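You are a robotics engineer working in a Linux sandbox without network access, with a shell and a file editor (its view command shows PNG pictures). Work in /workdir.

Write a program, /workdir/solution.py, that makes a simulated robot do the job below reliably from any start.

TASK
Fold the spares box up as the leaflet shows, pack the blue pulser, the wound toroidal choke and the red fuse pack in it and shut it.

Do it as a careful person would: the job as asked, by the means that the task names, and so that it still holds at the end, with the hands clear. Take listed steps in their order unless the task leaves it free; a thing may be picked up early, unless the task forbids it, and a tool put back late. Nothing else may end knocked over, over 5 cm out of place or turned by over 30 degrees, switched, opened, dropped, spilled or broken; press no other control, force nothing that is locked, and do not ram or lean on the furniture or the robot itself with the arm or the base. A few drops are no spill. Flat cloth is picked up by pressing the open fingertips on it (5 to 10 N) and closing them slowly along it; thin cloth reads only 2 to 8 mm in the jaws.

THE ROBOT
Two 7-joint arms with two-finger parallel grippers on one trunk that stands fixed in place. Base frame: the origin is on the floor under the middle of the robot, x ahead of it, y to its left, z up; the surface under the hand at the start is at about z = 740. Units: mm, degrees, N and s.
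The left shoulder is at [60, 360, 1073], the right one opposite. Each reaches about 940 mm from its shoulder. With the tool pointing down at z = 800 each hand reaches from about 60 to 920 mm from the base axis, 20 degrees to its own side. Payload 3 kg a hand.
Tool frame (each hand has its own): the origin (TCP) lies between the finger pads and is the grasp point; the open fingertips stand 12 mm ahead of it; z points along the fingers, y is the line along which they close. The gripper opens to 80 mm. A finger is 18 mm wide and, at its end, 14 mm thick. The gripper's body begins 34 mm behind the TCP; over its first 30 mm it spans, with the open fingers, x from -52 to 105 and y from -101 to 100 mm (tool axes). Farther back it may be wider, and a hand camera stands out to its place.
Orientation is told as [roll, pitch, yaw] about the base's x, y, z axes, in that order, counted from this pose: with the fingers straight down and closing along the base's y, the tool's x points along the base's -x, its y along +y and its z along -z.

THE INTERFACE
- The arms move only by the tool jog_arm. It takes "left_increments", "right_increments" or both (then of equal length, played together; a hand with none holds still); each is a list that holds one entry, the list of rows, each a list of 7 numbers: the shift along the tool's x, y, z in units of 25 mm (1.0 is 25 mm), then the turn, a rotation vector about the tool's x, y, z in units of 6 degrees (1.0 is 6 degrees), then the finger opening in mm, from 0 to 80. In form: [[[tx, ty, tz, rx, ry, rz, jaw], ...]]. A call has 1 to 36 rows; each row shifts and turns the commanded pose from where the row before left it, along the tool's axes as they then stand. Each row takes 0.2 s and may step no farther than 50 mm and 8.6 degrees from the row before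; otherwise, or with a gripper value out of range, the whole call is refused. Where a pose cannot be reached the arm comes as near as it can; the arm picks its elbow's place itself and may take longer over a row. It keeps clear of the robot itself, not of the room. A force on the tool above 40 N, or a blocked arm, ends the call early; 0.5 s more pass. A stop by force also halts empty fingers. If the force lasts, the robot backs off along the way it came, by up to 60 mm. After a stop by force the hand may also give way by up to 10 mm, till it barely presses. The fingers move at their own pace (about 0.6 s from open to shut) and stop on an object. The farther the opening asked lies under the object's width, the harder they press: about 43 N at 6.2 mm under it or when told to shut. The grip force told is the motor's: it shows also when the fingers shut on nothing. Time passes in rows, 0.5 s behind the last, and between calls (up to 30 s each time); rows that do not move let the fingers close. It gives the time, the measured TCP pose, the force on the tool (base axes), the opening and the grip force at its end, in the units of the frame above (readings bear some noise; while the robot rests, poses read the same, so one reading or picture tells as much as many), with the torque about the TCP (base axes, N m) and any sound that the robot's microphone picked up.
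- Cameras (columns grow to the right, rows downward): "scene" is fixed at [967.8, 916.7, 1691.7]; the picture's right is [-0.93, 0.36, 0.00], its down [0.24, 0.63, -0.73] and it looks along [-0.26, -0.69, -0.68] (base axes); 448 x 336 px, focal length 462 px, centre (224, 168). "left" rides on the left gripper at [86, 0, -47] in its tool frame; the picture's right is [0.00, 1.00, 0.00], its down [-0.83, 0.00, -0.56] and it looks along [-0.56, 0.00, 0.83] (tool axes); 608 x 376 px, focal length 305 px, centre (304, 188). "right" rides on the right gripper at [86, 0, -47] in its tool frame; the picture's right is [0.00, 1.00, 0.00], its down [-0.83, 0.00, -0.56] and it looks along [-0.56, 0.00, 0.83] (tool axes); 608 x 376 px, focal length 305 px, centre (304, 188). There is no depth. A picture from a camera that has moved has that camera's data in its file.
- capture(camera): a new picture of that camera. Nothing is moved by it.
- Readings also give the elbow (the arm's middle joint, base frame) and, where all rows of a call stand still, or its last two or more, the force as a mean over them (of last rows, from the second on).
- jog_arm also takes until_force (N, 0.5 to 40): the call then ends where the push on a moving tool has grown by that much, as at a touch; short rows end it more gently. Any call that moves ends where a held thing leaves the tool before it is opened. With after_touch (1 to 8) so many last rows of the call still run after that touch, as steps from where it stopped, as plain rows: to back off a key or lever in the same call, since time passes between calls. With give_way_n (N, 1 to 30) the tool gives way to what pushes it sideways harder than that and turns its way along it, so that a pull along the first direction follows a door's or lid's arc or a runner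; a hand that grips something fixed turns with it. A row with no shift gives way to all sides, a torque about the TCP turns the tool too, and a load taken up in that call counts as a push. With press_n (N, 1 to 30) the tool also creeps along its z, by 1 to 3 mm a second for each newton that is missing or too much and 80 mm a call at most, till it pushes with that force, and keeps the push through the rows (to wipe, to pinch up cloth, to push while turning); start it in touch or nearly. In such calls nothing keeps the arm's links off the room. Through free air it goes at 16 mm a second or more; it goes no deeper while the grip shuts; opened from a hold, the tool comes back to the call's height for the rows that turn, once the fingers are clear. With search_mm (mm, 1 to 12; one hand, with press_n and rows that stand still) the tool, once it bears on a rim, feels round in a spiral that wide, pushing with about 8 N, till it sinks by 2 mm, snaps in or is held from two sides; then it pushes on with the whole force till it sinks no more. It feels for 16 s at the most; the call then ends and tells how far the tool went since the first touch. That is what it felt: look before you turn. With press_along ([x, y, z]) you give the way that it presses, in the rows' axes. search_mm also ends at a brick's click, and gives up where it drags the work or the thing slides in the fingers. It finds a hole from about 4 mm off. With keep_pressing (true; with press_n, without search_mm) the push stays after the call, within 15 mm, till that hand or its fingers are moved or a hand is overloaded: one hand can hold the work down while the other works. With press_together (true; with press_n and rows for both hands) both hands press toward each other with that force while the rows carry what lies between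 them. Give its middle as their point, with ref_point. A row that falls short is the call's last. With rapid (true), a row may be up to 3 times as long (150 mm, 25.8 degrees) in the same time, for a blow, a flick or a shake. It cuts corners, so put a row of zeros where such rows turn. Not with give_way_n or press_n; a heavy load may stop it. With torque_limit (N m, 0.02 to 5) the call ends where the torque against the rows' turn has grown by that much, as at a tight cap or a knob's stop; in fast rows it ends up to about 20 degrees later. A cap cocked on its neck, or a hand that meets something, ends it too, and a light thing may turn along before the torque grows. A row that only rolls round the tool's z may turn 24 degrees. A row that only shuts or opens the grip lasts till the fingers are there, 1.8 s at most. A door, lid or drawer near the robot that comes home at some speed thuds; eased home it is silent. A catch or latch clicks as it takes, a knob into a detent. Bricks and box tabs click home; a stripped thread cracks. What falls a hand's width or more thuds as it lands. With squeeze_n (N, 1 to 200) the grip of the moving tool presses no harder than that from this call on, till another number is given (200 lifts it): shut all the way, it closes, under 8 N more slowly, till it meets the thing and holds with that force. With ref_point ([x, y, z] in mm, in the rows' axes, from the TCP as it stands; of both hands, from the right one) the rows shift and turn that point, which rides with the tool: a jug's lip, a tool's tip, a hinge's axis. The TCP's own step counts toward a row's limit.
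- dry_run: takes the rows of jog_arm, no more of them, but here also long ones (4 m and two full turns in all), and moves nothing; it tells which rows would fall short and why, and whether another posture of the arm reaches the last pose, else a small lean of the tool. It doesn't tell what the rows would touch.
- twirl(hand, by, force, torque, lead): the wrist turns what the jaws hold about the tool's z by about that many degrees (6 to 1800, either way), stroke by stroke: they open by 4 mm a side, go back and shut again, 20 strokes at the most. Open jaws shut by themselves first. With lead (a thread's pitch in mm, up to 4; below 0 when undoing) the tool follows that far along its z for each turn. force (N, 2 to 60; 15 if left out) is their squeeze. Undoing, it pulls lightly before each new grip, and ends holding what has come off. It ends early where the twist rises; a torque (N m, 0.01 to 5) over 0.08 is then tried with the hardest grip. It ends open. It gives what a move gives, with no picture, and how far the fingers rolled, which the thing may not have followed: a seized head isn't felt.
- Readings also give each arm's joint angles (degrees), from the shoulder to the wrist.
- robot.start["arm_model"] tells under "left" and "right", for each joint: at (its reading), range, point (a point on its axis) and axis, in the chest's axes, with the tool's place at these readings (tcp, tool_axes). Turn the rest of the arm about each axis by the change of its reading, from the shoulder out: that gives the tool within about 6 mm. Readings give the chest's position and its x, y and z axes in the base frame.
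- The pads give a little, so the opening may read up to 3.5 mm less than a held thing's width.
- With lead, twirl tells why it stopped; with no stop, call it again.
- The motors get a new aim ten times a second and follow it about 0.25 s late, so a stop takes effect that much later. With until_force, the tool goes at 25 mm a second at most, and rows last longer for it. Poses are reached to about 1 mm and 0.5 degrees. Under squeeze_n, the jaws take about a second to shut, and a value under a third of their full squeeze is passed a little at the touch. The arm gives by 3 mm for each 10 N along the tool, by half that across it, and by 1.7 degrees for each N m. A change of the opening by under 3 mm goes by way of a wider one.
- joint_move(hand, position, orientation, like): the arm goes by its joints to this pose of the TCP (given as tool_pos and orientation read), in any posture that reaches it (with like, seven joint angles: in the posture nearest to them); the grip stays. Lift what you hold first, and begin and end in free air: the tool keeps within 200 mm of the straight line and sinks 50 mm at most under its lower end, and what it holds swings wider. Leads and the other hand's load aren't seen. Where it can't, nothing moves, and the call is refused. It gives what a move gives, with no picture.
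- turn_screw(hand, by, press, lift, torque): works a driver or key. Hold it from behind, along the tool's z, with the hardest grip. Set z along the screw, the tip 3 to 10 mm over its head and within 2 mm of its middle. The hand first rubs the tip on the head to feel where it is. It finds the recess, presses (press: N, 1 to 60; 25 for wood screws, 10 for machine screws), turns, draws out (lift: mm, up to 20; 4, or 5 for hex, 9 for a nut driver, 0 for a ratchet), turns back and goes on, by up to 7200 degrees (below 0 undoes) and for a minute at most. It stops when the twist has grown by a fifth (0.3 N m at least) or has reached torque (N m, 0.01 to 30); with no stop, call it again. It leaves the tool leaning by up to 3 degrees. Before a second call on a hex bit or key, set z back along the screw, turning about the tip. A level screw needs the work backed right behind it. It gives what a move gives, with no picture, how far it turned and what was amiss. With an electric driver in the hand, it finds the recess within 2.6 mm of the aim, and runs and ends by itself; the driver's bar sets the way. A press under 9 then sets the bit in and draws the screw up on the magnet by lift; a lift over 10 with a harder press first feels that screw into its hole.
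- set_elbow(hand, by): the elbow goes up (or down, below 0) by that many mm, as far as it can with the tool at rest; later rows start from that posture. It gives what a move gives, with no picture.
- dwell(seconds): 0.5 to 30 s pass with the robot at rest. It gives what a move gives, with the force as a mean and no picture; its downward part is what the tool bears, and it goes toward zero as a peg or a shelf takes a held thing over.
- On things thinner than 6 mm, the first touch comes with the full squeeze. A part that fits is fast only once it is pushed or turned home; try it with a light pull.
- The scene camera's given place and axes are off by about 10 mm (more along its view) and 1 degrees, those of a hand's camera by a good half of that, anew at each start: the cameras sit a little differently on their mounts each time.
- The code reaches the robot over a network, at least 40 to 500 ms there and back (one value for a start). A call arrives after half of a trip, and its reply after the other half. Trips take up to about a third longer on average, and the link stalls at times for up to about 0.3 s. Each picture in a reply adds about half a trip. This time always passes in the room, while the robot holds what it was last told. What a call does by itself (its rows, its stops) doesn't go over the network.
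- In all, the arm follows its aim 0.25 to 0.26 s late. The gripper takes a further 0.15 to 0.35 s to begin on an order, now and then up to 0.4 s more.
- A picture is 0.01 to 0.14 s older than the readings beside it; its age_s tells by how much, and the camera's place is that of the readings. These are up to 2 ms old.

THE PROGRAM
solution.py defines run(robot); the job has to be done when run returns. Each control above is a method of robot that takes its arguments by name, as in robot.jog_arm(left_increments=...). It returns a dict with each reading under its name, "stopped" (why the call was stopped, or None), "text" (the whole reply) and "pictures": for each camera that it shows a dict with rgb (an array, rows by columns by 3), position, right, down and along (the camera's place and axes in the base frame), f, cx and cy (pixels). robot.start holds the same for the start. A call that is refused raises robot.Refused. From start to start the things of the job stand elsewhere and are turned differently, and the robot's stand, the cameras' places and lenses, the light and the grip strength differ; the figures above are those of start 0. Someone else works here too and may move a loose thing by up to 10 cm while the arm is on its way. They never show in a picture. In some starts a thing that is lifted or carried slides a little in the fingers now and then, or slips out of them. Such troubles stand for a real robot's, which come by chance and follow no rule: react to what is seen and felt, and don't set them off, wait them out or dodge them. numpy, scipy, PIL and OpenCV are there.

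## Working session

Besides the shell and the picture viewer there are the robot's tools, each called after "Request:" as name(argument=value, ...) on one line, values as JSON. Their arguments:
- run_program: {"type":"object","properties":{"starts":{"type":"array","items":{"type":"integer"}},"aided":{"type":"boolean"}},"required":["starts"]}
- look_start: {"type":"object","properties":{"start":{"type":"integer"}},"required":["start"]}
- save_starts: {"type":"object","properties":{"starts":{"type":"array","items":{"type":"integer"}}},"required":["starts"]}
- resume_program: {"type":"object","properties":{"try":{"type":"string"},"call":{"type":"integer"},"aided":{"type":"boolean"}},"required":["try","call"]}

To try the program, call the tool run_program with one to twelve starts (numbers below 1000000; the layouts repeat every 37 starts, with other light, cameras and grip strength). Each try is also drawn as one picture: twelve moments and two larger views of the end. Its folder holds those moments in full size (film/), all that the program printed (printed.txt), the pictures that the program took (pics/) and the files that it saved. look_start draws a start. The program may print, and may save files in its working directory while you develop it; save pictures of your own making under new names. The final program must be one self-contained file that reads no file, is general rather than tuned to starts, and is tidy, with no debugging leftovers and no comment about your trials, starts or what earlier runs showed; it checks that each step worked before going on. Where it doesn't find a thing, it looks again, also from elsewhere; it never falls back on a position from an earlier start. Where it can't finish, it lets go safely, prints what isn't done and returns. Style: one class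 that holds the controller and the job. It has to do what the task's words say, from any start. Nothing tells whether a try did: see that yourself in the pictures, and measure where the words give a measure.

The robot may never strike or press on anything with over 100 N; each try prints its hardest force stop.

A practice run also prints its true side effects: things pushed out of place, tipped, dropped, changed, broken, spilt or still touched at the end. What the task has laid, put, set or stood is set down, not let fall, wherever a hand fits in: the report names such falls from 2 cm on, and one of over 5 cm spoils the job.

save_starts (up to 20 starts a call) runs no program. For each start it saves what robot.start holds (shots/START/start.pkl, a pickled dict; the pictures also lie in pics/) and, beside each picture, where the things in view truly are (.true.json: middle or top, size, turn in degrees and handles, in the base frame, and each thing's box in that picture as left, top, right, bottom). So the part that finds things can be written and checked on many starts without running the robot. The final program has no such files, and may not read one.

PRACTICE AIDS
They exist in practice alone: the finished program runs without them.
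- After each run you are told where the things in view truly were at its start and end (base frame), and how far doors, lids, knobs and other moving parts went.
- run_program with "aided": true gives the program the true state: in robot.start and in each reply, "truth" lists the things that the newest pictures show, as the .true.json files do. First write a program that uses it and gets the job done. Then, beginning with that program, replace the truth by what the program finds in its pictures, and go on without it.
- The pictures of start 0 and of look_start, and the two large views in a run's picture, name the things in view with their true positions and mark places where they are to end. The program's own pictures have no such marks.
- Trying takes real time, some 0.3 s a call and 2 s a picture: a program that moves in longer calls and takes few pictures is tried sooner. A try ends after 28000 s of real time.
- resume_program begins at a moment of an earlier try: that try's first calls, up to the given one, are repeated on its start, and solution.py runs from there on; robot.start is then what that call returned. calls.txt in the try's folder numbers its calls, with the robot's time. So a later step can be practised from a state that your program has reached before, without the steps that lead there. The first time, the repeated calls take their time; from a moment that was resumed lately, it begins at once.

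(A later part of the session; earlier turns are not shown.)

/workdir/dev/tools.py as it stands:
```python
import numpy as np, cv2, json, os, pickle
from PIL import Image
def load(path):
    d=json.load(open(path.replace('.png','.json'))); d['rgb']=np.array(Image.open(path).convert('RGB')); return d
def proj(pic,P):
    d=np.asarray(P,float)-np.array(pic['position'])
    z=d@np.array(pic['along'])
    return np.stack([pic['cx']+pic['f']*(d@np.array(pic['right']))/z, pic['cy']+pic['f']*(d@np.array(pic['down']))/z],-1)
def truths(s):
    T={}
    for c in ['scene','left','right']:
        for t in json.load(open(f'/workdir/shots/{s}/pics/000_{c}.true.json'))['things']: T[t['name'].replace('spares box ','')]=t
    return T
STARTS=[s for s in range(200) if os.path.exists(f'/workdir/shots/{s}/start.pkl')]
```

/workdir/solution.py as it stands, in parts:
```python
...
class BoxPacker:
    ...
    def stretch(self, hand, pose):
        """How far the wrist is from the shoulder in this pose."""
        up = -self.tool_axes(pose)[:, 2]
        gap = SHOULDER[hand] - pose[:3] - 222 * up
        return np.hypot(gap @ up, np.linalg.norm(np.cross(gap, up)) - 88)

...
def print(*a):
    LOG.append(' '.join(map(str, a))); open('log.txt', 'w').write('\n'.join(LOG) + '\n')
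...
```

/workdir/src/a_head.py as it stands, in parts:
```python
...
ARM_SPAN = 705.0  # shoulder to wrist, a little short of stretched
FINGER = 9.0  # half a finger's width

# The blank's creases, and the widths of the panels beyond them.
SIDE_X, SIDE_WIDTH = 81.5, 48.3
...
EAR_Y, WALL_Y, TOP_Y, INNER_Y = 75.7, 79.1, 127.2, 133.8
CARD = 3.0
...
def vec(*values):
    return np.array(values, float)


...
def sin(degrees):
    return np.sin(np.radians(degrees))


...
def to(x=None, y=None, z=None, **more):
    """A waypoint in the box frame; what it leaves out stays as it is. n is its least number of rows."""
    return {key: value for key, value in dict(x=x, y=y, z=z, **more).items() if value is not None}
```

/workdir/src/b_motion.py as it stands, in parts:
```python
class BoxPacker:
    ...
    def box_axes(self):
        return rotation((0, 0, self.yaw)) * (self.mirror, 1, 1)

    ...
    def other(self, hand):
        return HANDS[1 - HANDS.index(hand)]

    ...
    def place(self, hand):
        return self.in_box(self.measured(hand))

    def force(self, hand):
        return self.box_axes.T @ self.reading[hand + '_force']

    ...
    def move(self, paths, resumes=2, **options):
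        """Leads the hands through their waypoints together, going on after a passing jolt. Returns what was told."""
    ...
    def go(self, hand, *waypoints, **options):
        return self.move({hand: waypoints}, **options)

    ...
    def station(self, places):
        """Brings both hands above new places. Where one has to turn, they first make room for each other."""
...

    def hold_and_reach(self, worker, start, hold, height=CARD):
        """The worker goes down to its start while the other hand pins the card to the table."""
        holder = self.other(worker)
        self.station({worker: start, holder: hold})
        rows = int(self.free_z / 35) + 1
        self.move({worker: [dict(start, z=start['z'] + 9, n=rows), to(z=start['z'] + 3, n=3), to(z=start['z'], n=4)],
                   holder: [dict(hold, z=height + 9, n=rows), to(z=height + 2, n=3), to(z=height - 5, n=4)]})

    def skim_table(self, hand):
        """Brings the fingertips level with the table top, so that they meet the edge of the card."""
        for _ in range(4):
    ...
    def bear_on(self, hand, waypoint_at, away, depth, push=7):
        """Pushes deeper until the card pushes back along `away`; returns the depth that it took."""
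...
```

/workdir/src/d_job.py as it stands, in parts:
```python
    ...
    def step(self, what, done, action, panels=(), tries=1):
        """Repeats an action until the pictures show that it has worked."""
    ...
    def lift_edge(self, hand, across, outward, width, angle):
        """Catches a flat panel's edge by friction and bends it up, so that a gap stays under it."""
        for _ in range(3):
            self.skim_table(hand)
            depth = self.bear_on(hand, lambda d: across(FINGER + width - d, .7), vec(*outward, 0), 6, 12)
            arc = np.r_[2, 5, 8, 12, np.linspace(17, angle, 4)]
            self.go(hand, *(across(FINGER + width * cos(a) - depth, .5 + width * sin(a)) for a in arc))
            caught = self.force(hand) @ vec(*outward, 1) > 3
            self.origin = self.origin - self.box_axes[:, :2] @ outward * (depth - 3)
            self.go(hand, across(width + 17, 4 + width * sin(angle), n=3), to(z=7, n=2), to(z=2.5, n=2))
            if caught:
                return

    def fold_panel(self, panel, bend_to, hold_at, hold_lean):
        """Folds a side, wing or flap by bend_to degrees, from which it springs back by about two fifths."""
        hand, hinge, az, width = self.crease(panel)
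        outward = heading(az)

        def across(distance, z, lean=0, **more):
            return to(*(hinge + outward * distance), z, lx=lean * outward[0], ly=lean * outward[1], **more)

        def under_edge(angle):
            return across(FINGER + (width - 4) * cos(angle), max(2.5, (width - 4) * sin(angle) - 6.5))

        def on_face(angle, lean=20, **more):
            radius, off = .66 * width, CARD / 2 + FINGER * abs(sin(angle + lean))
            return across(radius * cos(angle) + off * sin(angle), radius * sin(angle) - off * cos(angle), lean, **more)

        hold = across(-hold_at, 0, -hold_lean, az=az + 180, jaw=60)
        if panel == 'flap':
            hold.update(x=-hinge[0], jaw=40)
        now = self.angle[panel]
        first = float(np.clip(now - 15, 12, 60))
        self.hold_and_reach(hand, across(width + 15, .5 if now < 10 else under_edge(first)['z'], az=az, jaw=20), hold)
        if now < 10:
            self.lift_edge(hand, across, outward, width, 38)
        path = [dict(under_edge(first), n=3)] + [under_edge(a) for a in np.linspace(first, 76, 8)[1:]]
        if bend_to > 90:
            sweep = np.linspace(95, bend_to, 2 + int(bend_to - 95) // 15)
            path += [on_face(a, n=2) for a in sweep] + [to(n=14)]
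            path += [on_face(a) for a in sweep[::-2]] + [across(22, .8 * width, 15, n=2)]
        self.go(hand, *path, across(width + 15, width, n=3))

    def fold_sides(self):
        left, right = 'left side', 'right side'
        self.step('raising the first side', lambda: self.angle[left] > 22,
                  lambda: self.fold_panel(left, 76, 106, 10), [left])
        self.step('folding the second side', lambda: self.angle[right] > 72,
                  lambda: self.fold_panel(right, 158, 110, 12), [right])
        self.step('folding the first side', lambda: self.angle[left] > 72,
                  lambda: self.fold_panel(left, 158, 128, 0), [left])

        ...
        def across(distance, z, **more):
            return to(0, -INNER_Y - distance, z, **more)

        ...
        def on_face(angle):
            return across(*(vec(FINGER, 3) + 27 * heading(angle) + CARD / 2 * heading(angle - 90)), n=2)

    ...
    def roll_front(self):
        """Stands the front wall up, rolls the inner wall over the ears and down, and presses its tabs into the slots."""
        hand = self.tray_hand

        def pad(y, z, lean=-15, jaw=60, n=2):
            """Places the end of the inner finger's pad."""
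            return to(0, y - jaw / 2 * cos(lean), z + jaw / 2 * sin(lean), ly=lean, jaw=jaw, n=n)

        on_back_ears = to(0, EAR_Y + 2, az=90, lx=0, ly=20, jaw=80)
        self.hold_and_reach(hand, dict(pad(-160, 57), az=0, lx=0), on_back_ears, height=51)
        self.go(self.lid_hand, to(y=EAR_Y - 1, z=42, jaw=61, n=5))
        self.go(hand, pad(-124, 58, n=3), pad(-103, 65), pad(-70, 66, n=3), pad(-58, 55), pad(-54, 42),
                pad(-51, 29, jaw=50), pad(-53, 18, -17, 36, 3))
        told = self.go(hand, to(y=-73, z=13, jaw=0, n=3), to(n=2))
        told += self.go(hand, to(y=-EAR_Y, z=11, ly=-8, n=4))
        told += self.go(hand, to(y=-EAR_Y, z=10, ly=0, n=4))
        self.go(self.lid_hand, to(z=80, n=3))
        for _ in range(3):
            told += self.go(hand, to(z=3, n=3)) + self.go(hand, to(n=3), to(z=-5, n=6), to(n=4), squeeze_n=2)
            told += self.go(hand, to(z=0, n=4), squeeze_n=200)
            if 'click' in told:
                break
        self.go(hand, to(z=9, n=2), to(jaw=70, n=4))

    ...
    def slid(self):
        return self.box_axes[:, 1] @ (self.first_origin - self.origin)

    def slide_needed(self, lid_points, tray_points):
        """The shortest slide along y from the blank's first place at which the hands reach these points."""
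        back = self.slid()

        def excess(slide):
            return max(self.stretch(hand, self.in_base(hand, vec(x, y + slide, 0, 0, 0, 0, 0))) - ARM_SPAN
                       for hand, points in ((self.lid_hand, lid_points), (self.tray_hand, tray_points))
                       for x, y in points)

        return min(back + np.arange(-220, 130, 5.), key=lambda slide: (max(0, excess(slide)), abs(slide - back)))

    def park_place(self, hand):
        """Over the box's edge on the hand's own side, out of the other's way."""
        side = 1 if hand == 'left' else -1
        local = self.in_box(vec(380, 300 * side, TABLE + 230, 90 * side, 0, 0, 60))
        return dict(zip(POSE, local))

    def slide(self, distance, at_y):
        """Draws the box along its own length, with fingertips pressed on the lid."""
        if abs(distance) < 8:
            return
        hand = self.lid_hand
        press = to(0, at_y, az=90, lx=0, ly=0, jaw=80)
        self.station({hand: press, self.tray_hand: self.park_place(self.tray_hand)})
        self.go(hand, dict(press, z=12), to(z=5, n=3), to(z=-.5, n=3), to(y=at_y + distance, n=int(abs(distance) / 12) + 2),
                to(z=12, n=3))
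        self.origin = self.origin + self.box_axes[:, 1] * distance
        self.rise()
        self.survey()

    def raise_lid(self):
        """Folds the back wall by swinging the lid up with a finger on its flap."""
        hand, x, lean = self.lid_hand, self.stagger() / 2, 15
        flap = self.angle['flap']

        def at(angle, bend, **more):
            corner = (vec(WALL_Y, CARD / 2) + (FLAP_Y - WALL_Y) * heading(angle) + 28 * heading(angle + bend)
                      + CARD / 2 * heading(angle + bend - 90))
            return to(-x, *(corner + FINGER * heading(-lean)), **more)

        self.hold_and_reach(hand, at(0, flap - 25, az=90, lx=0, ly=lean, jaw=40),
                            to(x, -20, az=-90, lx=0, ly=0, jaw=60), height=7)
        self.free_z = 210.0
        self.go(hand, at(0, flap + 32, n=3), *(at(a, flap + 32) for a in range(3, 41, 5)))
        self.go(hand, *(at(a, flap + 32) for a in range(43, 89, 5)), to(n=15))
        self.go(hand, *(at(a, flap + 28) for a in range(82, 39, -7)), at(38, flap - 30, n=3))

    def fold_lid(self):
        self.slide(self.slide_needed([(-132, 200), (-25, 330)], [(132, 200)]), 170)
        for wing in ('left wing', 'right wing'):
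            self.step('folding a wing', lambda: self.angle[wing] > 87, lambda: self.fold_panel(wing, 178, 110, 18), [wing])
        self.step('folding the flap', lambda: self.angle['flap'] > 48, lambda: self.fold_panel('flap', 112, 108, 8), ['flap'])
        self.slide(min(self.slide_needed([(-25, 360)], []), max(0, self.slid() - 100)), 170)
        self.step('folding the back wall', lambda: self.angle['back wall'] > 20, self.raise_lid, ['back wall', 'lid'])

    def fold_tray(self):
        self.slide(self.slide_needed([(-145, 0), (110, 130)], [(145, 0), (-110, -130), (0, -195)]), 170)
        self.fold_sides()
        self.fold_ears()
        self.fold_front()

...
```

```bash
cd /workdir; dev/L | grep '^#95'; dev/L 057 | grep '^#61'; cat dev/clr.py | head -60
```

```text
#95 hold_and_reach t234 A[-131.5 200.2 3.] F[0 1 0] w20 B[33.4 197.7 8.] F[-1 0 0] w60 | // right hand out of reach, approached as far as the arm can: row 7 (row 7: the arm is stretched; short by 3.0 mm and 0.0 degrees)
#61 curl_front t153 B[0.1 -126.5 40.1] F[0 0 7] w12 | FW=0 WT=86 // right hand out of reach, approached as far as the arm can: row 5 (row 5: the arm would meet the other arm; short by 6.0 mm and 0.0 degrees)
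import sys; sys.path.insert(0,'/workdir/dev')
from tools import *
def R(a): a=np.radians(a); return np.array([[np.cos(a),-np.sin(a),0],[np.sin(a),np.cos(a),0],[0,0,1]])
SH={'left':np.array([60,360.,1073]),'right':np.array([60,-360.,1073])}
U=lambda v:v/np.linalg.norm(v)
def arm(h,C,M,p):
    tip=C+M@np.array(p[:3],float); up=U(M@np.array([np.tan(np.radians(p[3])),np.tan(np.radians(p[4])),1]))
    T=tip+222*up; d=SH[h]-T; W=T+88*U(d-up*(d@up)); v=W-SH[h]; L=np.linalg.norm(v); v/=L
    a=(L*L+327**2-393**2)/(2*L); E=SH[h]+a*v+np.sqrt(max(0,327**2-a*a))*U(np.array([0,0,1])-v*v[2])
    k=[E,W,T+30*up,tip+110*up]
    return np.concatenate([np.linspace(u,w,12) for u,w in zip(k,k[1:])]),L
def gap(A,B,C,M,pa,pb):
    a,la=arm(A,C,M,pa); b,lb=arm(B,C,M,pb)
    return round(np.linalg.norm(a[:,None]-b,axis=2).min()),round(max(la,lb))
if __name__=='__main__':
  C=np.array([397,-4,740.]); M=R(-93)
  print('038 trig',gap('left','right',C,M,(0,305,22,0,0),(0,166,5,0,-18)),'039 ok',gap('left','right',C,M,(-25,291,28,0,0),(26,162,5,0,-18)),gap('left','right',C,M,(-25,249,7,0,15),(26,162,5,0,-18)),'037 ok',gap('left','right',np.array([388,44,740.]),R(-87),(0,290,30,0,0),(0,166,5,0,-20)),'wings',gap('left','right',C,M,(-52,215,8,-15,0),(33,215,5,18,0)),'shut',gap('left','right',C,M,(-25,-9,74,0,20),(25,-75,61,0,-25)))
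  C=np.array([507,-12,740.]); print('front',gap('left','right',C,M,(-45,118,5,0,20),(0,-77,71,0,10)),'ear',gap('left','right',C,M,(-45,-45,20,0,-12),(25,115,5,0,15)),gap('left','right',C,M,(-25,-70,20,0,-12),(25,115,5,0,15)),gap('left','right',C,M,(-25,45,20,0,12),(25,-115,5,0,-15)))
  for s in [s for s in STARTS if s<37 or s==44]:
    b=truths(s)['spares box']; C=np.array([*b['centre'][:2],740]); M=R(b['yaw'])
    n=U(np.array([-C[1],C[0],0])); A='left' if M[:,1]@n>0 else 'right'; B='right' if A=='left' else 'left'
    m=-1 if (M[:,0]@n>0)==(A=='left') else 1; M=M*[m,1,1]
    g=lambda pa,pb,d=0: gap(A,B,C+M[:,1]*d,M,pa,pb)[0]
    d=next(d for d in range(0,-300,-5) if max(gap(A,B,C+M[:,1]*d,M,pa,pb)[1] for pa,pb in (((-130,225,0,0,0),(33,205,3,18,0)),((-33,225,0,-18,0),(130,205,3,0,0)),((-25,329,0,0,0),(25,170,3,0,-8))))<705)
    print(s,b['centre'][2],'e',round(np.degrees(np.arctan2(abs(M[:,0]@n),abs(M[:,1]@n)))),
      'side',g((-100,25,35,-8,0),(28,-25,3,12,0)),g((-49,25,20,-22,0),(48,-25,3,0,0)),g((-28,25,3,-12,0),(49,-25,20,22,0)),
      'earF',g((-45,130,3,0,18),(-110,-110,11,0,-12)),g((-25,-60,20,0,-12),(45,130,3,0,18)),
      'earB',g((110,110,11,0,12),(45,-130,3,0,-18)),g((-45,-130,3,0,-18),(25,45,20,0,12)),
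      'front',g((-45,130,5,0,20),(10,-77,71,0,10)),'tip',g((-30,235,3,0,18),(25,104,160,0,-20),max(d,-100)),
      'wing',g((-93,225,28,-8,0),(33,205,3,18,0),d),g((-52,225,8,-18,0),(33,205,3,18,0),d),'flap',g((-25,291,28,0,8),(25,170,3,0,-8),d),d)
```

```bash
cd /workdir; python3 - <<'P'
s=open('src/d_job.py').read()
s=s.replace("def fold_panel(self, panel, bend_to, hold_at, hold_lean):","def fold_panel(self, panel, bend_to, lean, hold_at, hold_lean):")
s=s.replace("""        def across(distance, z, lean=0, **more):
            return to(*(hinge + outward * distance), z, lx=lean * outward[0], ly=lean * outward[1], **more)""","""        def across(distance, z, tilt=0, **more):
            return to(*(hinge + outward * distance), z, lx=tilt * outward[0], ly=tilt * outward[1], **more)""")
s=s.replace("def on_face(angle, lean=20, **more):","def on_face(angle, **more):").replace("across(22, .8 * width, 15, n=2)","across(22, .8 * width, lean, n=2)")
s=s.replace("(left, 76, 106, 10)","(left, 76, 0, 112, 6)").replace("(right, 158, 110, 12)","(right, 158, 15, 115, 12)").replace("(left, 158, 128, 0)","(left, 158, 20, 128, 0)")
s=s.replace("""        for wing in ('left wing', 'right wing'):
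            self.step('folding a wing', lambda: self.angle[wing] > 87, lambda: self.fold_panel(wing, 178, 110, 18), [wing])""","""        for wing, lean in (('left wing', 20), ('right wing', 4)):
            self.step('folding a wing', lambda: self.angle[wing] > 87,
                      lambda: self.fold_panel(wing, 178, lean, 130, 20 - lean), [wing])""").replace("('flap', 112, 108, 8)","('flap', 112, 15, 103, 0)")
s=s.replace("[(-132, 200), (-25, 330)], [(132, 200)]","[(-134, 200), (-25, 350)], [(134, 200)]").replace("to(z=-5, n=6)","to(z=-7, n=6)")
open('src/d_job.py','w').write(s)
P
dev/mk 's.fold_lid()' Aided 058 88
```

```text
(no output)
```

Request:
resume_program(try="058_start6", call=88, aided=true)

```text
start 6: the program ran to its end; ended at 294 s after 35 calls; force stops 2, the hardest at 40 N; side effects: none; picture: runs/059_start6/film.png
truly, at the start (base frame, mm): spares box middle [543.0, 48.0, 741.0], turned -58.0 degrees; blue pulser middle [872.0, 63.0, 750.0], turned 59.0 degrees; spares box inside top [545.0, 49.0, 743.0], turned -58.0 degrees; wound toroidal choke middle [612.0, -147.0, 750.0], turned -180.0 degrees; red fuse pack middle [770.0, -56.0, 750.0], turned -134.0 degrees; spares box right front ear middle [509.0, -97.0, 741.0], turned to -0.0 degrees (shut 90.0, open 0.0); spares box left side middle [488.0, 138.0, 741.0], turned to 0.0 degrees (shut 90.0, open 0.0); spares box left back ear middle [575.0, 192.0, 741.0], turned to 0.0 degrees (shut 90.0, open 0.0); spares box right side middle [599.0, -42.0, 741.0], turned to 0.0 degrees (shut 90.0, open 0.0); spares box wall top middle [432.0, -21.0, 741.0], turned to -0.0 degrees (shut 90.0, open 0.0); spares box inner wall middle [409.0, -35.0, 741.0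], turned to 0.0 degrees (shut 90.0, open 0.0); spares box front wall middle [455.0, -6.0, 741.0], turned to -0.0 degrees (shut 90.0, open 0.0); spares box left front ear middle [399.0, 83.0, 741.0], turned to -0.0 degrees (shut 90.0, open 0.0); spares box left lid wing middle [667.0, 236.0, 741.0], turned to 0.0 degrees (shut 90.0, open 0.0); spares box back wall middle [631.0, 102.0, 741.0], turned to -0.0 degrees (shut 90.0, open 0.0); spares box right back ear middle [686.0, 12.0, 741.0], turned to 0.0 degrees (shut 90.0, open 0.0)
truly, at the end (base frame, mm): spares box middle [530.0, 11.0, 742.0], turned -64.0 degrees; blue pulser middle [872.0, 63.0, 750.0], turned 59.0 degrees; spares box inside top [531.0, 12.0, 743.0], turned -64.0 degrees; wound toroidal choke middle [612.0, -147.0, 750.0], turned -180.0 degrees; red fuse pack middle [770.0, -56.0, 750.0], turned -134.0 degrees; spares box lid middle [710.0, 100.0, 742.0], turned to -0.0 degrees (shut 90.0, open 0.0); spares box left lid wing middle [671.0, 187.0, 742.0], turned to -0.0 degrees (shut 90.0, open 0.0); spares box right lid wing middle [755.0, 16.0, 742.0], turned to 0.3 degrees (shut 90.0, open 0.0); spares box lid flap middle [794.0, 142.0, 742.0], turned to 0.4 degrees (shut 90.0, open 0.0); spares box back wall middle [622.0, 57.0, 742.0], turned to 0.0 degrees (shut 90.0, open 0.0); spares box right back ear middle [624.0, -4.0, 766.0], turned to 85.3 degrees (shut 90.0, open 0.0); spares box left back ear middle [576.0, 95.0, 766.0], turned to 84.6 degrees (shut 90.0, open 0.0); spares box left side middle [493.0, 84.0, 766.0], turned to 88.9 degrees (shut 90.0, open 0.0); spares box right side middle [566.0, -63.0, 766.0], turned to 88.9 degrees (shut 90.0, open 0.0); small toroid middle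 [832.0, 401.0, 757.0], turned -135.0 degrees; spares box inner wall middle [465.0, -21.0, 767.0], turned to 99.0 degrees (shut 90.0, open 0.0)
truly, parts that move: spares box right front ear turns from 90 (shut) to 0 (open) degrees: -0 at the start, -0 to 90.1 on the way, 89.6 at the end; spares box left side turns from 90 (shut) to 0 (open) degrees: 0 at the start, 0 to 90.5 on the way, 88.9 at the end; spares box left back ear turns from 90 (shut) to 0 (open) degrees: 0 at the start, 0 to 85.7 on the way, 84.6 at the end; spares box right side turns from 90 (shut) to 0 (open) degrees: 0 at the start, 0 to 90.6 on the way, 88.9 at the end; spares box wall top turns from 90 (shut) to 0 (open) degrees: -0 at the start, -0 to 81.9 on the way, 80 at the end; spares box inner wall turns from 90 (shut) to 0 (open) degrees: 0 at the start, 0 to 131.1 on the way, 99 at the end; spares box front wall turns from 90 (shut) to 0 (open) degrees: -0 at the start, -0 to 90.6 on the way, 89.5 at the end; spares box left front ear turns from 90 (shut) to 0 (open) degrees: -0 at the start, -0 to 90.1 on the way, 89.6 at the end
```

```bash
cd /workdir; dev/L | cut -c1-170 | grep -v -E 'skim'
```

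```text
#89 station t220 A[-0.8 170. 129.5] F[0 0 0] w80 B[203.7 -332. 129.7] F[0 1 0] w60 | box=[0 0]0t0 LS=89 RS=89 LF=90 RF=90 LB=85 RB=86 FW=90 WT=80 IW=99
#90 slide t224 A[0.4 115.3 12.7] F[0 -1 0] w80 | box=[2 -34]1t0
#95 hold_and_reach t234 A[-130.7 200.2 5.3] F[-1 0 1] w20 B[52.9 197.2 9.5] F[0 -1 0] w60 | // right hand out of reach, approached as far as the arm can: row 6 (row 6: th
#97 bear_on t238 A[-119.8 200.1 0.5] F[0 0 0] w20 | box=[3 -1]-1t0
#98 bear_on t240 A[-117.4 199.3 0.6] F[0 -1 0] w20 | box=[4 -1]-1t0
#99 bear_on t242 A[-115.6 200.5 0.5] F[0 0 -1] w20 | box=[4 -1]-2t0
#100 bear_on t244 A[-112.8 200.4 0.6] F[0 0 -1] w20 | box=[6 -2]-2t0
#101 lift_edge t246 A[-102.6 199.8 25.] F[0 -1 0] w20 | box=[6 -3]-3t0
#102 lift_edge t248 A[-133.3 199.9 2.8] F[0 0 0] w20 | box=[-5 -3]-3t0
#104 bear_on t251 A[-131.9 200.4 0.3] F[0 -1 2] w20 | // stopped in row 3 (left hand): th
#105 bear_on t254 A[-119.3 200.6 0.6] F[0 0 -1] w20 B[42. 197. 9.6] F[0 0 0] w60 | box=[-4 -4]-3t0
#106 bear_on t256 A[-117.5 201.3 0.7] F[0 0 -1] w20 | box=[-2 -3]-3t0
#107 bear_on t257 A[-115.7 200.6 1.] F[0 0 0] w20 | box=[-2 -4]-4t0
#108 bear_on t259 A[-113.4 200.4 0.9] F[-1 0 1] w20 | box=[-1 -4]-4t0
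#109 lift_edge t262 A[-103.6 200.7 25.1] F[0 0 0] w20 | box=[0 -5]-5t0
#110 lift_edge t264 A[-134. 199.7 2.9] F[-1 -1 -1] w20 | box=[-11 -5]-5t0
#112 bear_on t267 A[-131. 201.9 0.2] F[-1 -3 4] w20 | // stopped in row 3 (left hand): th
#113 bear_on t269 A[-119.4 199.9 0.9] F[0 0 0] w20 B[30.7 197. 9.4] F[0 0 0] w60 | box=[-9 -5]-5t0
#114 bear_on t271 A[-117. 199.3 1.2] F[-1 1 0] w20 | 
#115 bear_on t273 A[-115.4 199.6 0.8] F[0 0 0] w20 | box=[-8 -6]-6t0
#116 bear_on t275 A[-113.3 198.9 1.2] F[-1 0 -1] w20 | box=[-7 -6]-6t0
#117 lift_edge t278 A[-103.2 199.7 25.3] F[1 0 0] w20 | box=[-6 -6]-6t0
#118 lift_edge t280 A[-132.8 199.3 3.3] F[0 -1 0] w20 | box=[-17 -6]-6t0
#119 fold_panel t288 A[-53.3 201.4 8.4] F[-11 0 5] w20 | box=[-17 -6]-7t0
#120 fold_panel t291 A[-131. 199.7 39.2] F[1 0 0] w20 | 
Traceback (most recent call last):
 File "solution.py", line 575, in run
 s.fold_lid()
 ~~~~~~~~~~^^
 File "solution.py", line 470, in fold_lid
 self.step('folding a wing', lambda: self.angle[wing] > 87,
 ~~~~~~~~~^^^^^^^^^^^^^^^^^^^^^^^^^^^^^^^^^^^^^^^^^^^^^^^^^
 File "solution.py", line 260, in step
 raise RuntimeError(what)
RuntimeError: folding a wing
```

```bash
cd /workdir; dev/L | grep '^#95' | cut -c100-; python3 - <<'P'
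import pickle,numpy as np
np.set_printoptions(precision=1,suppress=True)
exec(open('solution.py').read().split('LOG = []')[0])
st=pickle.load(open('shots/6/start.pkl','rb'))
class R: start=st
s=BoxPacker(R)
for run in('058','059'):
    r=[pickle.loads(r) for r in pickle.load(open(f'runs/{run}_start6/records.pkl','rb'))]
    r=[x for x in r if x['n']==95][0]; p=r['meas']['right']; print(p,s.stretch('right',p))
m=st['arm_model']['right']; print(m.keys() if isinstance(m,dict) else type(m)); print(m); print(st['chest position'])
P
```

```text
t hand out of reach, approached as far as the arm can: row 6 (row 6: the arm is stretched; short by 4.0 mm and 0.0 degrees)
[710.3 104.5 748.  302.1   9.6 -15.3  60. ] 718.8817685961023
[720.2  91.1 749.5 303.   -0.1   0.1  59.9] 718.8074221574273
dict_keys(['at', 'range', 'point', 'axis', 'slides', 'tcp', 'tool_axes'])
{'at': [20.22, -4.11, 4.76, 136.72, 0.46, 47.37, 24.63], 'range': [[-164.0, 164.0], [-99.0, 99.0], [-164.0, 164.0], [6.0, 174.0], [-164.0, 164.0], [-33.0, 179.0], [-209.0, 119.0]], 'point': [[60.0, -360.0, 0.0], [60.0, -360.0, 0.0], [38.8, -367.8, 315.2], [113.4, -333.1, 321.1], [420.6, -191.3, 121.7], [420.6, -191.3, 121.7], [500.6, -154.6, 14.7]], 'axis': [[0.0, 0.0, 1.0], [-0.3457, 0.9384, 0.0], [-0.0672, -0.0247, 0.9974], [-0.4221, 0.9065, -0.0059], [0.6687, 0.3069, -0.6773], [-0.4171, 0.9089, 0.0], [0.0, 0.0, -1.0]], 'slides': [False, False, False, False, False, False, False], 'tcp': [500.6, -154.6, -85.3], 'tool_axes': [[-1.0, -0.0005, 0.0], [-0.0005, 1.0, 0.0], [0.0, 0.0, -1.0]]}
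[-0.0, 0.0, 1073.0]
```

```bash
cd /workdir; python3 - <<'P'
s=open('src/d_job.py').read()
a=s.index("    def slide(self"); b=s.index("    def raise_lid")
s=s[:a]+'''    def slide_blank(self, distance):
        """Draws the flat blank along its own length, with fingertips pressed on the lid."""
        hand, press = self.lid_hand, to(0, 170, az=90, lx=0, ly=0, jaw=80)
        self.station({hand: press, self.tray_hand: self.park_place(self.tray_hand)})
        self.go(hand, dict(press, z=12), to(z=5, n=3), to(z=-.5, n=3), to(y=170 + distance, n=int(abs(distance) / 8) + 2),
                to(z=12, n=3))
        self.origin = self.origin + self.box_axes[:, 1] * distance * .8

    def slide_tray(self, distance):
        """Draws the box along its own length by its front wall."""
        hand, grip = self.tray_hand, to(0, -EAR_Y, az=0, lx=0, ly=0, jaw=50)
        self.station({hand: grip, self.lid_hand: to(-60, 110, az=90, lx=0, ly=0, jaw=50)})
        self.go(hand, dict(grip, z=22, n=5), to(jaw=0, n=5), to(y=distance - EAR_Y, n=int(abs(distance) / 20) + 2), to(n=2),
                to(jaw=50, n=4))
        self.origin = self.origin + self.box_axes[:, 1] * distance

    def bring_in_reach(self, slide, lid_points, tray_points):
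        def needed():
            return self.slide_needed(lid_points, tray_points)

        self.step('sliding the box into reach', lambda: abs(needed()) < 12, lambda: slide(needed()))

'''+s[b:]
s=s.replace("self.slide(self.slide_needed([(-134, 200), (-25, 350)], [(134, 200)]), 170)","self.bring_in_reach(self.slide_tray, [(-134, 200), (-25, 350)], [(134, 200), (50, 200), (10, 172)])")
s=s.replace("        self.slide(min(self.slide_needed([(-25, 360)], []), max(0, self.slid() - 100)), 170)\n","        if self.slid() > 100:\n            self.bring_in_reach(self.slide_tray, [(-25, 365)], [(0, 40)])\n")
s=s.replace("self.slide(self.slide_needed([(-145, 0), (110, 130)], [(145, 0), (-110, -130), (0, -195)]), 170)","self.bring_in_reach(self.slide_blank, [(-145, 0), (100, 150), (-100, 150)], [(145, 0), (-100, -150), (100, -150), (0, -195)])")
s=s.replace("""        return min(back + np.arange(-220, 130, 5.), key=lambda slide: (max(0, excess(slide)), abs(slide - back)))""","""        wanted = back - np.clip(back, -20, 90)
        return min(wanted + np.arange(-240, 200, 5.), key=lambda slide: (max(0, excess(slide)), abs(slide - wanted)))""")
s=s.replace("The shortest slide along y from the blank's first place at which the hands reach these points.","The least slide along y after which the hands reach these points, best within the blank's first place.")
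open('src/d_job.py','w').write(s)
s=open('src/b_motion.py').read()
s=s.replace("""to(z=height - 5, n=4)]})
""","""to(z=height - 5, n=4)]})
        if self.force(holder)[2] < 7:
            self.bear_on(holder, lambda depth: to(z=height - depth), vec(0, 0, 1), 7, 11)
""")
open('src/b_motion.py','w').write(s)
P
dev/mk 's.fold_lid(); s.shut_lid()' Aided 058 88
```

```text
(no output)
```

Request:
resume_program(try="058_start6", call=88, aided=true)

```text
start 6: the program ran to its end; ended at 274 s after 26 calls; force stops 1, the hardest at 40 N; side effects: none; picture: runs/060_start6/film.png
truly, at the start (base frame, mm): spares box middle [543.0, 48.0, 741.0], turned -58.0 degrees; blue pulser middle [872.0, 63.0, 750.0], turned 59.0 degrees; spares box inside top [545.0, 49.0, 743.0], turned -58.0 degrees; wound toroidal choke middle [612.0, -147.0, 750.0], turned -180.0 degrees; red fuse pack middle [770.0, -56.0, 750.0], turned -134.0 degrees; spares box right front ear middle [509.0, -97.0, 741.0], turned to -0.0 degrees (shut 90.0, open 0.0); spares box left side middle [488.0, 138.0, 741.0], turned to 0.0 degrees (shut 90.0, open 0.0); spares box left back ear middle [575.0, 192.0, 741.0], turned to 0.0 degrees (shut 90.0, open 0.0); spares box right side middle [599.0, -42.0, 741.0], turned to 0.0 degrees (shut 90.0, open 0.0); spares box wall top middle [432.0, -21.0, 741.0], turned to -0.0 degrees (shut 90.0, open 0.0); spares box inner wall middle [409.0, -35.0, 741.0], turned to 0.0 degrees (shut 90.0, open 0.0); spares box front wall middle [455.0, -6.0, 741.0], turned to -0.0 degrees (shut 90.0, open 0.0); spares box left front ear middle [399.0, 83.0, 741.0], turned to -0.0 degrees (shut 90.0, open 0.0); spares box left lid wing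 middle [667.0, 236.0, 741.0], turned to 0.0 degrees (shut 90.0, open 0.0); spares box back wall middle [631.0, 102.0, 741.0], turned to -0.0 degrees (shut 90.0, open 0.0); spares box right back ear middle [686.0, 12.0, 741.0], turned to 0.0 degrees (shut 90.0, open 0.0)
truly, at the end (base frame, mm): spares box middle [520.0, -5.0, 742.0], turned -59.0 degrees; blue pulser middle [872.0, 63.0, 750.0], turned 59.0 degrees; spares box inside top [521.0, -4.0, 743.0], turned -59.0 degrees; red fuse pack middle [770.0, -56.0, 750.0], turned -134.0 degrees; spares box left lid wing middle [655.0, 167.0, 760.0], turned to 85.0 degrees (shut 90.0, open 0.0); spares box lid middle [693.0, 98.0, 741.0], turned to 0.0 degrees (shut 90.0, open 0.0); spares box right lid wing middle [744.0, 18.0, 742.0], turned to 1.4 degrees (shut 90.0, open 0.0); spares box lid flap middle [773.0, 146.0, 742.0], turned to 0.5 degrees (shut 90.0, open 0.0); spares box right back ear middle [615.0, -12.0, 766.0], turned to 85.3 degrees (shut 90.0, open 0.0); spares box back wall middle [609.0, 48.0, 742.0], turned to -0.0 degrees (shut 90.0, open 0.0); spares box left back ear middle [559.0, 83.0, 766.0], turned to 84.6 degrees (shut 90.0, open 0.0); spares box left side middle [478.0, 66.0, 766.0], turned to 88.8 degrees (shut 90.0, open 0.0); spares box right side middle [562.0, -75.0, 766.0], turned to 88.8 degrees (shut 90.0, open 0.0); spares box inner wall middle [458.0, -42.0, 767.0], turned to 101.1 degrees (shut 90.0, open 0.0); small toroid middle [832.0, 401.0, 757.0], turned -135.0 degrees; leaflet middle [878.0, -208.0, 873.0], turned -133.0 degrees
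truly, parts that move: spares box right front ear turns from 90 (shut) to 0 (open) degrees: -0 at the start, -0 to 89.6 on the way, 89.6 at the end; spares box left side turns from 90 (shut) to 0 (open) degrees: 0 at the start, 0 to 88.9 on the way, 88.8 at the end; spares box left back ear turns from 90 (shut) to 0 (open) degrees: 0 at the start, 0 to 84.8 on the way, 84.6 at the end; spares box right side turns from 90 (shut) to 0 (open) degrees: 0 at the start, 0 to 88.9 on the way, 88.8 at the end; spares box wall top turns from 90 (shut) to 0 (open) degrees: -0 at the start, -0 to 80.1 on the way, 77.8 at the end; spares box inner wall turns from 90 (shut) to 0 (open) degrees: 0 at the start, 0 to 101.1 on the way, 101.1 at the end; spares box front wall turns from 90 (shut) to 0 (open) degrees: -0 at the start, -0 to 89.5 on the way, 89.5 at the end; spares box left front ear turns from 90 (shut) to 0 (open) degrees: -0 at the start, -0 to 89.6 on the way, 89.6 at the end
```

```bash
cd /workdir; dev/L | cut -c1-170 | grep -v -E 'skim'
```

```text
#89 station t216 A[-59.8 110. 129.9] F[-1 0 0] w50 B[0.5 -75.3 130.2] F[0 0 1] w50 | box=[0 0]0t0 LS=89 RS=89 LF=90 RF=90 LB=85 RB=86 FW=90 WT=80 IW=99
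#90 slide_tray t222 B[0.3 -131.9 22.2] F[1 0 0] w50 | box=[1 -56]0t0 WT=78 IW=101
#95 hold_and_reach t233 A[-131.9 199.9 1.7] F[0 0 -1] w20 B[53.2 200.8 3.3] F[-1 -2 8] w60 | 
#97 bear_on t236 A[-123.1 200.8 0.7] F[-8 0 2] w20 | box=[3 1]0t0
#98 bear_on t238 A[-122.3 200.8 0.6] F[-8 0 2] w20 | 
#99 bear_on t240 A[-121.6 200.9 0.5] F[-9 1 4] w20 | 
#100 bear_on t242 A[-120.1 201. 0.6] F[-10 0 2] w20 | box=[5 0]0t0
#101 lift_edge t244 A[-107.4 199.7 24.4] F[-1 1 0] w20 | box=[8 0]0t0 LW=2
#102 lift_edge t246 A[-133.8 199.5 2.3] F[0 -1 0] w20 | box=[1 0]0t0
#104 bear_on t249 A[-130. 200.8 0.3] F[1 -1 1] w20 | // stopped in row 3 (left hand): th
#105 bear_on t251 A[-123.2 201. 0.5] F[-8 1 1] w20 B[48.4 201.9 3.2] F[3 0 6] w60 | box=[2 1]0t0
#106 bear_on t253 A[-122.7 201.3 0.4] F[-9 1 2] w20 | box=[3 1]0t0
#107 bear_on t255 A[-121.3 201.4 0.4] F[-10 0 2] w20 | box=[3 2]0t0
#108 lift_edge t258 A[-112.6 200.3 22.9] F[-8 2 -2] w20 | box=[8 1]0t1 LW=30 RW=2
#109 lift_edge t260 A[-133.8 199.8 2.6] F[0 1 -1] w20 | box=[2 0]0t0 LW=10
#110 fold_panel t268 A[-49.2 201. 9.7] F[1 0 6] w20 | box=[15 -1]-1t0 LW=151
#111 fold_panel t271 A[-132.4 200. 39.3] F[0 0 0] w20 | box=[14 -1]-1t0 LW=85
Traceback (most recent call last):
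 File "solution.py", line 588, in run
 s.fold_lid(); s.shut_lid()
 ~~~~~~~~~~^^
 File "solution.py", line 482, in fold_lid
 self.step('folding a wing', lambda: self.angle[wing] > 87,
 ~~~~~~~~~^^^^^^^^^^^^^^^^^^^^^^^^^^^^^^^^^^^^^^^^^^^^^^^^^
 File "solution.py", line 262, in step
 raise RuntimeError(what)
RuntimeError: folding a wing
```

```bash
cd /workdir; python3 - <<'P'
s=open('src/b_motion.py').read()
a=s.index("    def hold_and_reach"); 
s=s[:a]+'''    def hold_and_reach(self, worker, start, hold, height=CARD, press=20):
        """The worker goes down to its start while the other hand pins the card to the table."""
        holder = self.other(worker)
        self.station({worker: start, holder: hold})
        rows = int(self.free_z / 35) + 1
        touch = height + FINGER * sin(np.hypot(hold['lx'], hold['ly']))
        self.move({worker: [dict(start, z=start['z'] + 9, n=rows), to(z=start['z'] + 3, n=3), to(z=start['z'], n=4)],
                   holder: [dict(hold, z=touch + 8, n=rows), to(z=touch + 1, n=3), to(z=touch - press / 2.3, n=4)]})
        if self.force(holder)[2] < .8 * press:
            self.bear_on(holder, lambda depth: to(z=touch - depth), vec(0, 0, 1), press / 2.3 + 2.5, press - 1)

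    def skim_table(self, hand):
        """Brings the fingertips to just above the table top, so that they meet the edge of the card."""
        for _ in range(4):
            z = self.place(hand)[2]
            if z < 1.4 and self.force(hand)[2] < 3:
                return
            self.aim[hand][2] += z - SKIM if z >= 1.4 else -.7
            self.go(hand, to(z=SKIM, n=max(1, int(z * 1.5))))

    def bear_on(self, hand, waypoint_at, away, depth, push):
        """Pushes deeper until the card pushes back along `away`; returns the depth that it took."""
        lack = 0
        for _ in range(3):
            depth += min(2.5, lack / 1.5)
            self.go(hand, dict(waypoint_at(depth), n=4), to(n=2))
            lack = push - self.force(hand) @ away
            if lack < 2.5:
                break
        return depth
'''
open('src/b_motion.py','w').write(s)
s=open('src/a_head.py').read()
s=s.replace("FINGER = 9.0  # half a finger's width\n","FINGER = 9.0  # half a finger's width\nSKIM = 0.9  # height at which a fingertip meets the edge of flat card\n")
open('src/a_head.py','w').write(s)
s=open('src/d_job.py').read()
s=s.replace("FINGER + width - d, .7)","FINGER + width - d, SKIM)").replace(", .5 + width * sin(a))",", SKIM + width * sin(a))").replace("15, .5 if now","15, SKIM if now")
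s=s.replace("tries=1","tries=2")
open('src/d_job.py','w').write(s)
P
dev/mk 's.fold_lid(); s.shut_lid()' Aided 060 93
```

```text
(no output)
```

Request:
resume_program(try="060_start6", call=93, aided=true)

```text
start 6: the program ran to its end; ended at 310 s after 39 calls; force stops 0; side effects: none; picture: runs/061_start6/film.png
truly, at the start (base frame, mm): spares box middle [543.0, 48.0, 741.0], turned -58.0 degrees; blue pulser middle [872.0, 63.0, 750.0], turned 59.0 degrees; spares box inside top [545.0, 49.0, 743.0], turned -58.0 degrees; wound toroidal choke middle [612.0, -147.0, 750.0], turned -180.0 degrees; red fuse pack middle [770.0, -56.0, 750.0], turned -134.0 degrees; spares box right front ear middle [509.0, -97.0, 741.0], turned to -0.0 degrees (shut 90.0, open 0.0); spares box left side middle [488.0, 138.0, 741.0], turned to 0.0 degrees (shut 90.0, open 0.0); spares box left back ear middle [575.0, 192.0, 741.0], turned to 0.0 degrees (shut 90.0, open 0.0); spares box right side middle [599.0, -42.0, 741.0], turned to 0.0 degrees (shut 90.0, open 0.0); spares box wall top middle [432.0, -21.0, 741.0], turned to -0.0 degrees (shut 90.0, open 0.0); spares box inner wall middle [409.0, -35.0, 741.0], turned to 0.0 degrees (shut 90.0, open 0.0); spares box front wall middle [455.0, -6.0, 741.0], turned to -0.0 degrees (shut 90.0, open 0.0); spares box left front ear middle [399.0, 83.0, 741.0], turned to -0.0 degrees (shut 90.0, open 0.0); spares box left lid wing middle [667.0, 236.0, 741.0], turned to 0.0 degrees (shut 90.0, open 0.0); spares box back wall middle [631.0, 102.0, 741.0], turned to -0.0 degrees (shut 90.0, open 0.0); spares box right back ear middle [686.0, 12.0, 741.0], turned to 0.0 degrees (shut 90.0, open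 0.0)
truly, at the end (base frame, mm): spares box middle [509.0, 20.0, 742.0], turned -58.0 degrees; blue pulser middle [872.0, 63.0, 750.0], turned 59.0 degrees; spares box inside top [510.0, 21.0, 743.0], turned -58.0 degrees; wound toroidal choke middle [612.0, -147.0, 750.0], turned -180.0 degrees; red fuse pack middle [770.0, -56.0, 750.0], turned -134.0 degrees; spares box right lid wing middle [721.0, 66.0, 760.0], turned to 98.4 degrees (shut 90.0, open 0.0); spares box lid middle [679.0, 127.0, 741.0], turned to 0.1 degrees (shut 90.0, open 0.0); spares box lid flap middle [758.0, 177.0, 742.0], turned to 0.2 degrees (shut 90.0, open 0.0); spares box right back ear middle [604.0, 15.0, 766.0], turned to 85.4 degrees (shut 90.0, open 0.0); spares box back wall middle [596.0, 75.0, 742.0], turned to -0.1 degrees (shut 90.0, open 0.0); spares box left lid wing middle [641.0, 193.0, 760.0], turned to 95.2 degrees (shut 90.0, open 0.0); spares box left back ear middle [545.0, 108.0, 766.0], turned to 84.7 degrees (shut 90.0, open 0.0); spares box right side middle [552.0, -50.0, 766.0], turned to 88.8 degrees (shut 90.0, open 0.0); spares box left side middle [465.0, 89.0, 766.0], turned to 88.8 degrees (shut 90.0, open 0.0); small toroid middle [832.0, 401.0, 757.0], turned -135.0 degrees; spares box wall top middle [444.0, -21.0, 790.0], turned to 77.8 degrees (shut 90.0, open 0.0)
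truly, parts that move: spares box right front ear turns from 90 (shut) to 0 (open) degrees: -0 at the start, -0 to 89.6 on the way, 89.6 at the end; spares box left side turns from 90 (shut) to 0 (open) degrees: 0 at the start, 0 to 88.9 on the way, 88.8 at the end; spares box left back ear turns from 90 (shut) to 0 (open) degrees: 0 at the start, 0 to 84.8 on the way, 84.7 at the end; spares box right side turns from 90 (shut) to 0 (open) degrees: 0 at the start, 0 to 88.9 on the way, 88.8 at the end; spares box wall top turns from 90 (shut) to 0 (open) degrees: -0 at the start, -0 to 80.1 on the way, 77.8 at the end; spares box inner wall turns from 90 (shut) to 0 (open) degrees: 0 at the start, 0 to 101.1 on the way, 101.1 at the end; spares box front wall turns from 90 (shut) to 0 (open) degrees: -0 at the start, -0 to 89.5 on the way, 89.5 at the end; spares box left front ear turns from 90 (shut) to 0 (open) degrees: -0 at the start, -0 to 89.6 on the way, 89.6 at the end
```

```bash
cd /workdir; dev/L | cut -c1-170 | grep -v -E 'skim'
```

```text
#94 station t230 A[-131.2 198.7 129.7] F[0 0 0] w20 B[53.8 199.2 130.4] F[-1 0 0] w60 | box=[0 0]0t0 LS=89 RS=89 LF=90 RF=90 LB=85 RB=85 FW=90 WT=78 IW=101
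#95 hold_and_reach t233 A[-132.1 198.8 1.4] F[0 0 0] w20 B[53.2 201.1 3.2] F[0 -4 14] w60 | 
#96 bear_on t235 B[53.2 201.1 3.1] F[0 -7 18] w60 | 
#98 bear_on t238 A[-124.1 200.8 0.5] F[-10 1 2] w20 | box=[2 1]0t0
#99 lift_edge t240 A[-111.2 200. 25.3] F[-1 0 -1] w20 | box=[2 2]0t0 LW=7
#100 lift_edge t242 A[-134.6 199.7 1.9] F[-1 0 0] w20 | box=[-1 2]0t0
#102 bear_on t245 A[-125.6 199.1 0.4] F[-13 -3 6] w20 | 
#103 lift_edge t248 A[-115.4 199.5 23.] F[-9 -1 1] w20 | LW=43
#104 lift_edge t250 A[-134.3 199.3 1.2] F[0 0 0] w20 | box=[-4 2]0t0 LW=17
#105 fold_panel t258 A[-53.6 200.3 8.2] F[-7 -1 9] w21 | LW=172
#106 fold_panel t261 A[-132.5 199.8 38.2] F[0 -1 0] w20 | LW=98
#111 hold_and_reach t269 B[131.8 200.1 1.3] F[-1 0 -1] w20 A[-52.3 200. 5.3] F[-3 -3 19] w60 | box=[-1 1]0t0 LW=95
#112 bear_on t271 B[124.3 199.7 1.3] F[8 0 0] w20 | 
#113 bear_on t273 B[123.9 199.9 1.7] F[10 -1 -1] w20 | RW=2
#114 lift_edge t275 B[114.5 200. 26.7] F[9 -1 3] w20 | box=[-2 1]0t0 RW=37
#115 lift_edge t277 B[133.9 199.7 2.4] F[-1 0 0] w20 | box=[4 1]0t0 RW=13
#116 fold_panel t285 B[53.1 200.1 7.4] F[4 -5 10] w20 | RW=172
#117 fold_panel t288 B[131.3 199.9 39.2] F[0 0 0] w20 | RW=98
#121 station t297 A[-20.1 342.4 130.2] F[0 -1 0] w20 B[21.2 159. 130.] F[0 0 0] w40 | box=[0 0]0t0 // stopped in row 24 (left hand): the arm was blocked (arm near the oth
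#122 station t299 A[-18.8 340.5 129.9] F[0 -1 -1] w20 B[19.3 159.8 130.1] F[1 0 0] w40 | // stopped in row 6 (left hand): the arm was blocked (arm near the other arm); th
#123 station t301 A[-19.3 341.4 130.2] F[1 -1 0] w20 B[19.1 160.9 130.1] F[0 0 -1] w40 | // stopped in row 6 (left hand): the arm was blocked (arm near the other arm); th
folding the flap: a hand was stopped
#127 station t305 A[-13.2 336.4 130.4] F[0 0 0] w20 B[13.7 166.2 131.3] F[0 0 0] w40 | // stopped in row 7 (left hand): the arm was blocked (arm near the other arm); the 
#128 station t306 A[-13.4 335.9 130.] F[0 0 0] w20 B[13.1 166.8 130.1] F[0 0 0] w40 | // stopped in row 5 (left hand): the arm was blocked (arm near the other arm); the c
#129 station t308 A[-13.2 335.8 130.] F[1 0 -1] w20 B[13. 166.8 130.] F[0 -1 0] w40 | // stopped in row 6 (left hand): the arm was blocked (arm near the other arm); the c
folding the flap: a hand was stopped
Traceback (most recent call last):
 File "solution.py", line 590, in run
 s.fold_lid(); s.shut_lid()
 ~~~~~~~~~~^^
 File "solution.py", line 486, in fold_lid
 self.step('folding the flap', lambda: self.angle['flap'] > 48, lambda: self.fold_panel('flap', 112, 15, 103, 0), ['flap'])
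 ~~~~~~~~~^^^^^^^^^^^^^^^^^^^^^^^^^^^^^^^^^^^^^^^^^^^^^^^^^^^^^^^^^^^^^^^^^^^^^^^^^^^^^^^^^^^^^^^^^^^^^^^^^^^^^^^^^^^^^^^^^
 File "solution.py", line 264, in step
 raise RuntimeError(what)
RuntimeError: folding the flap
```

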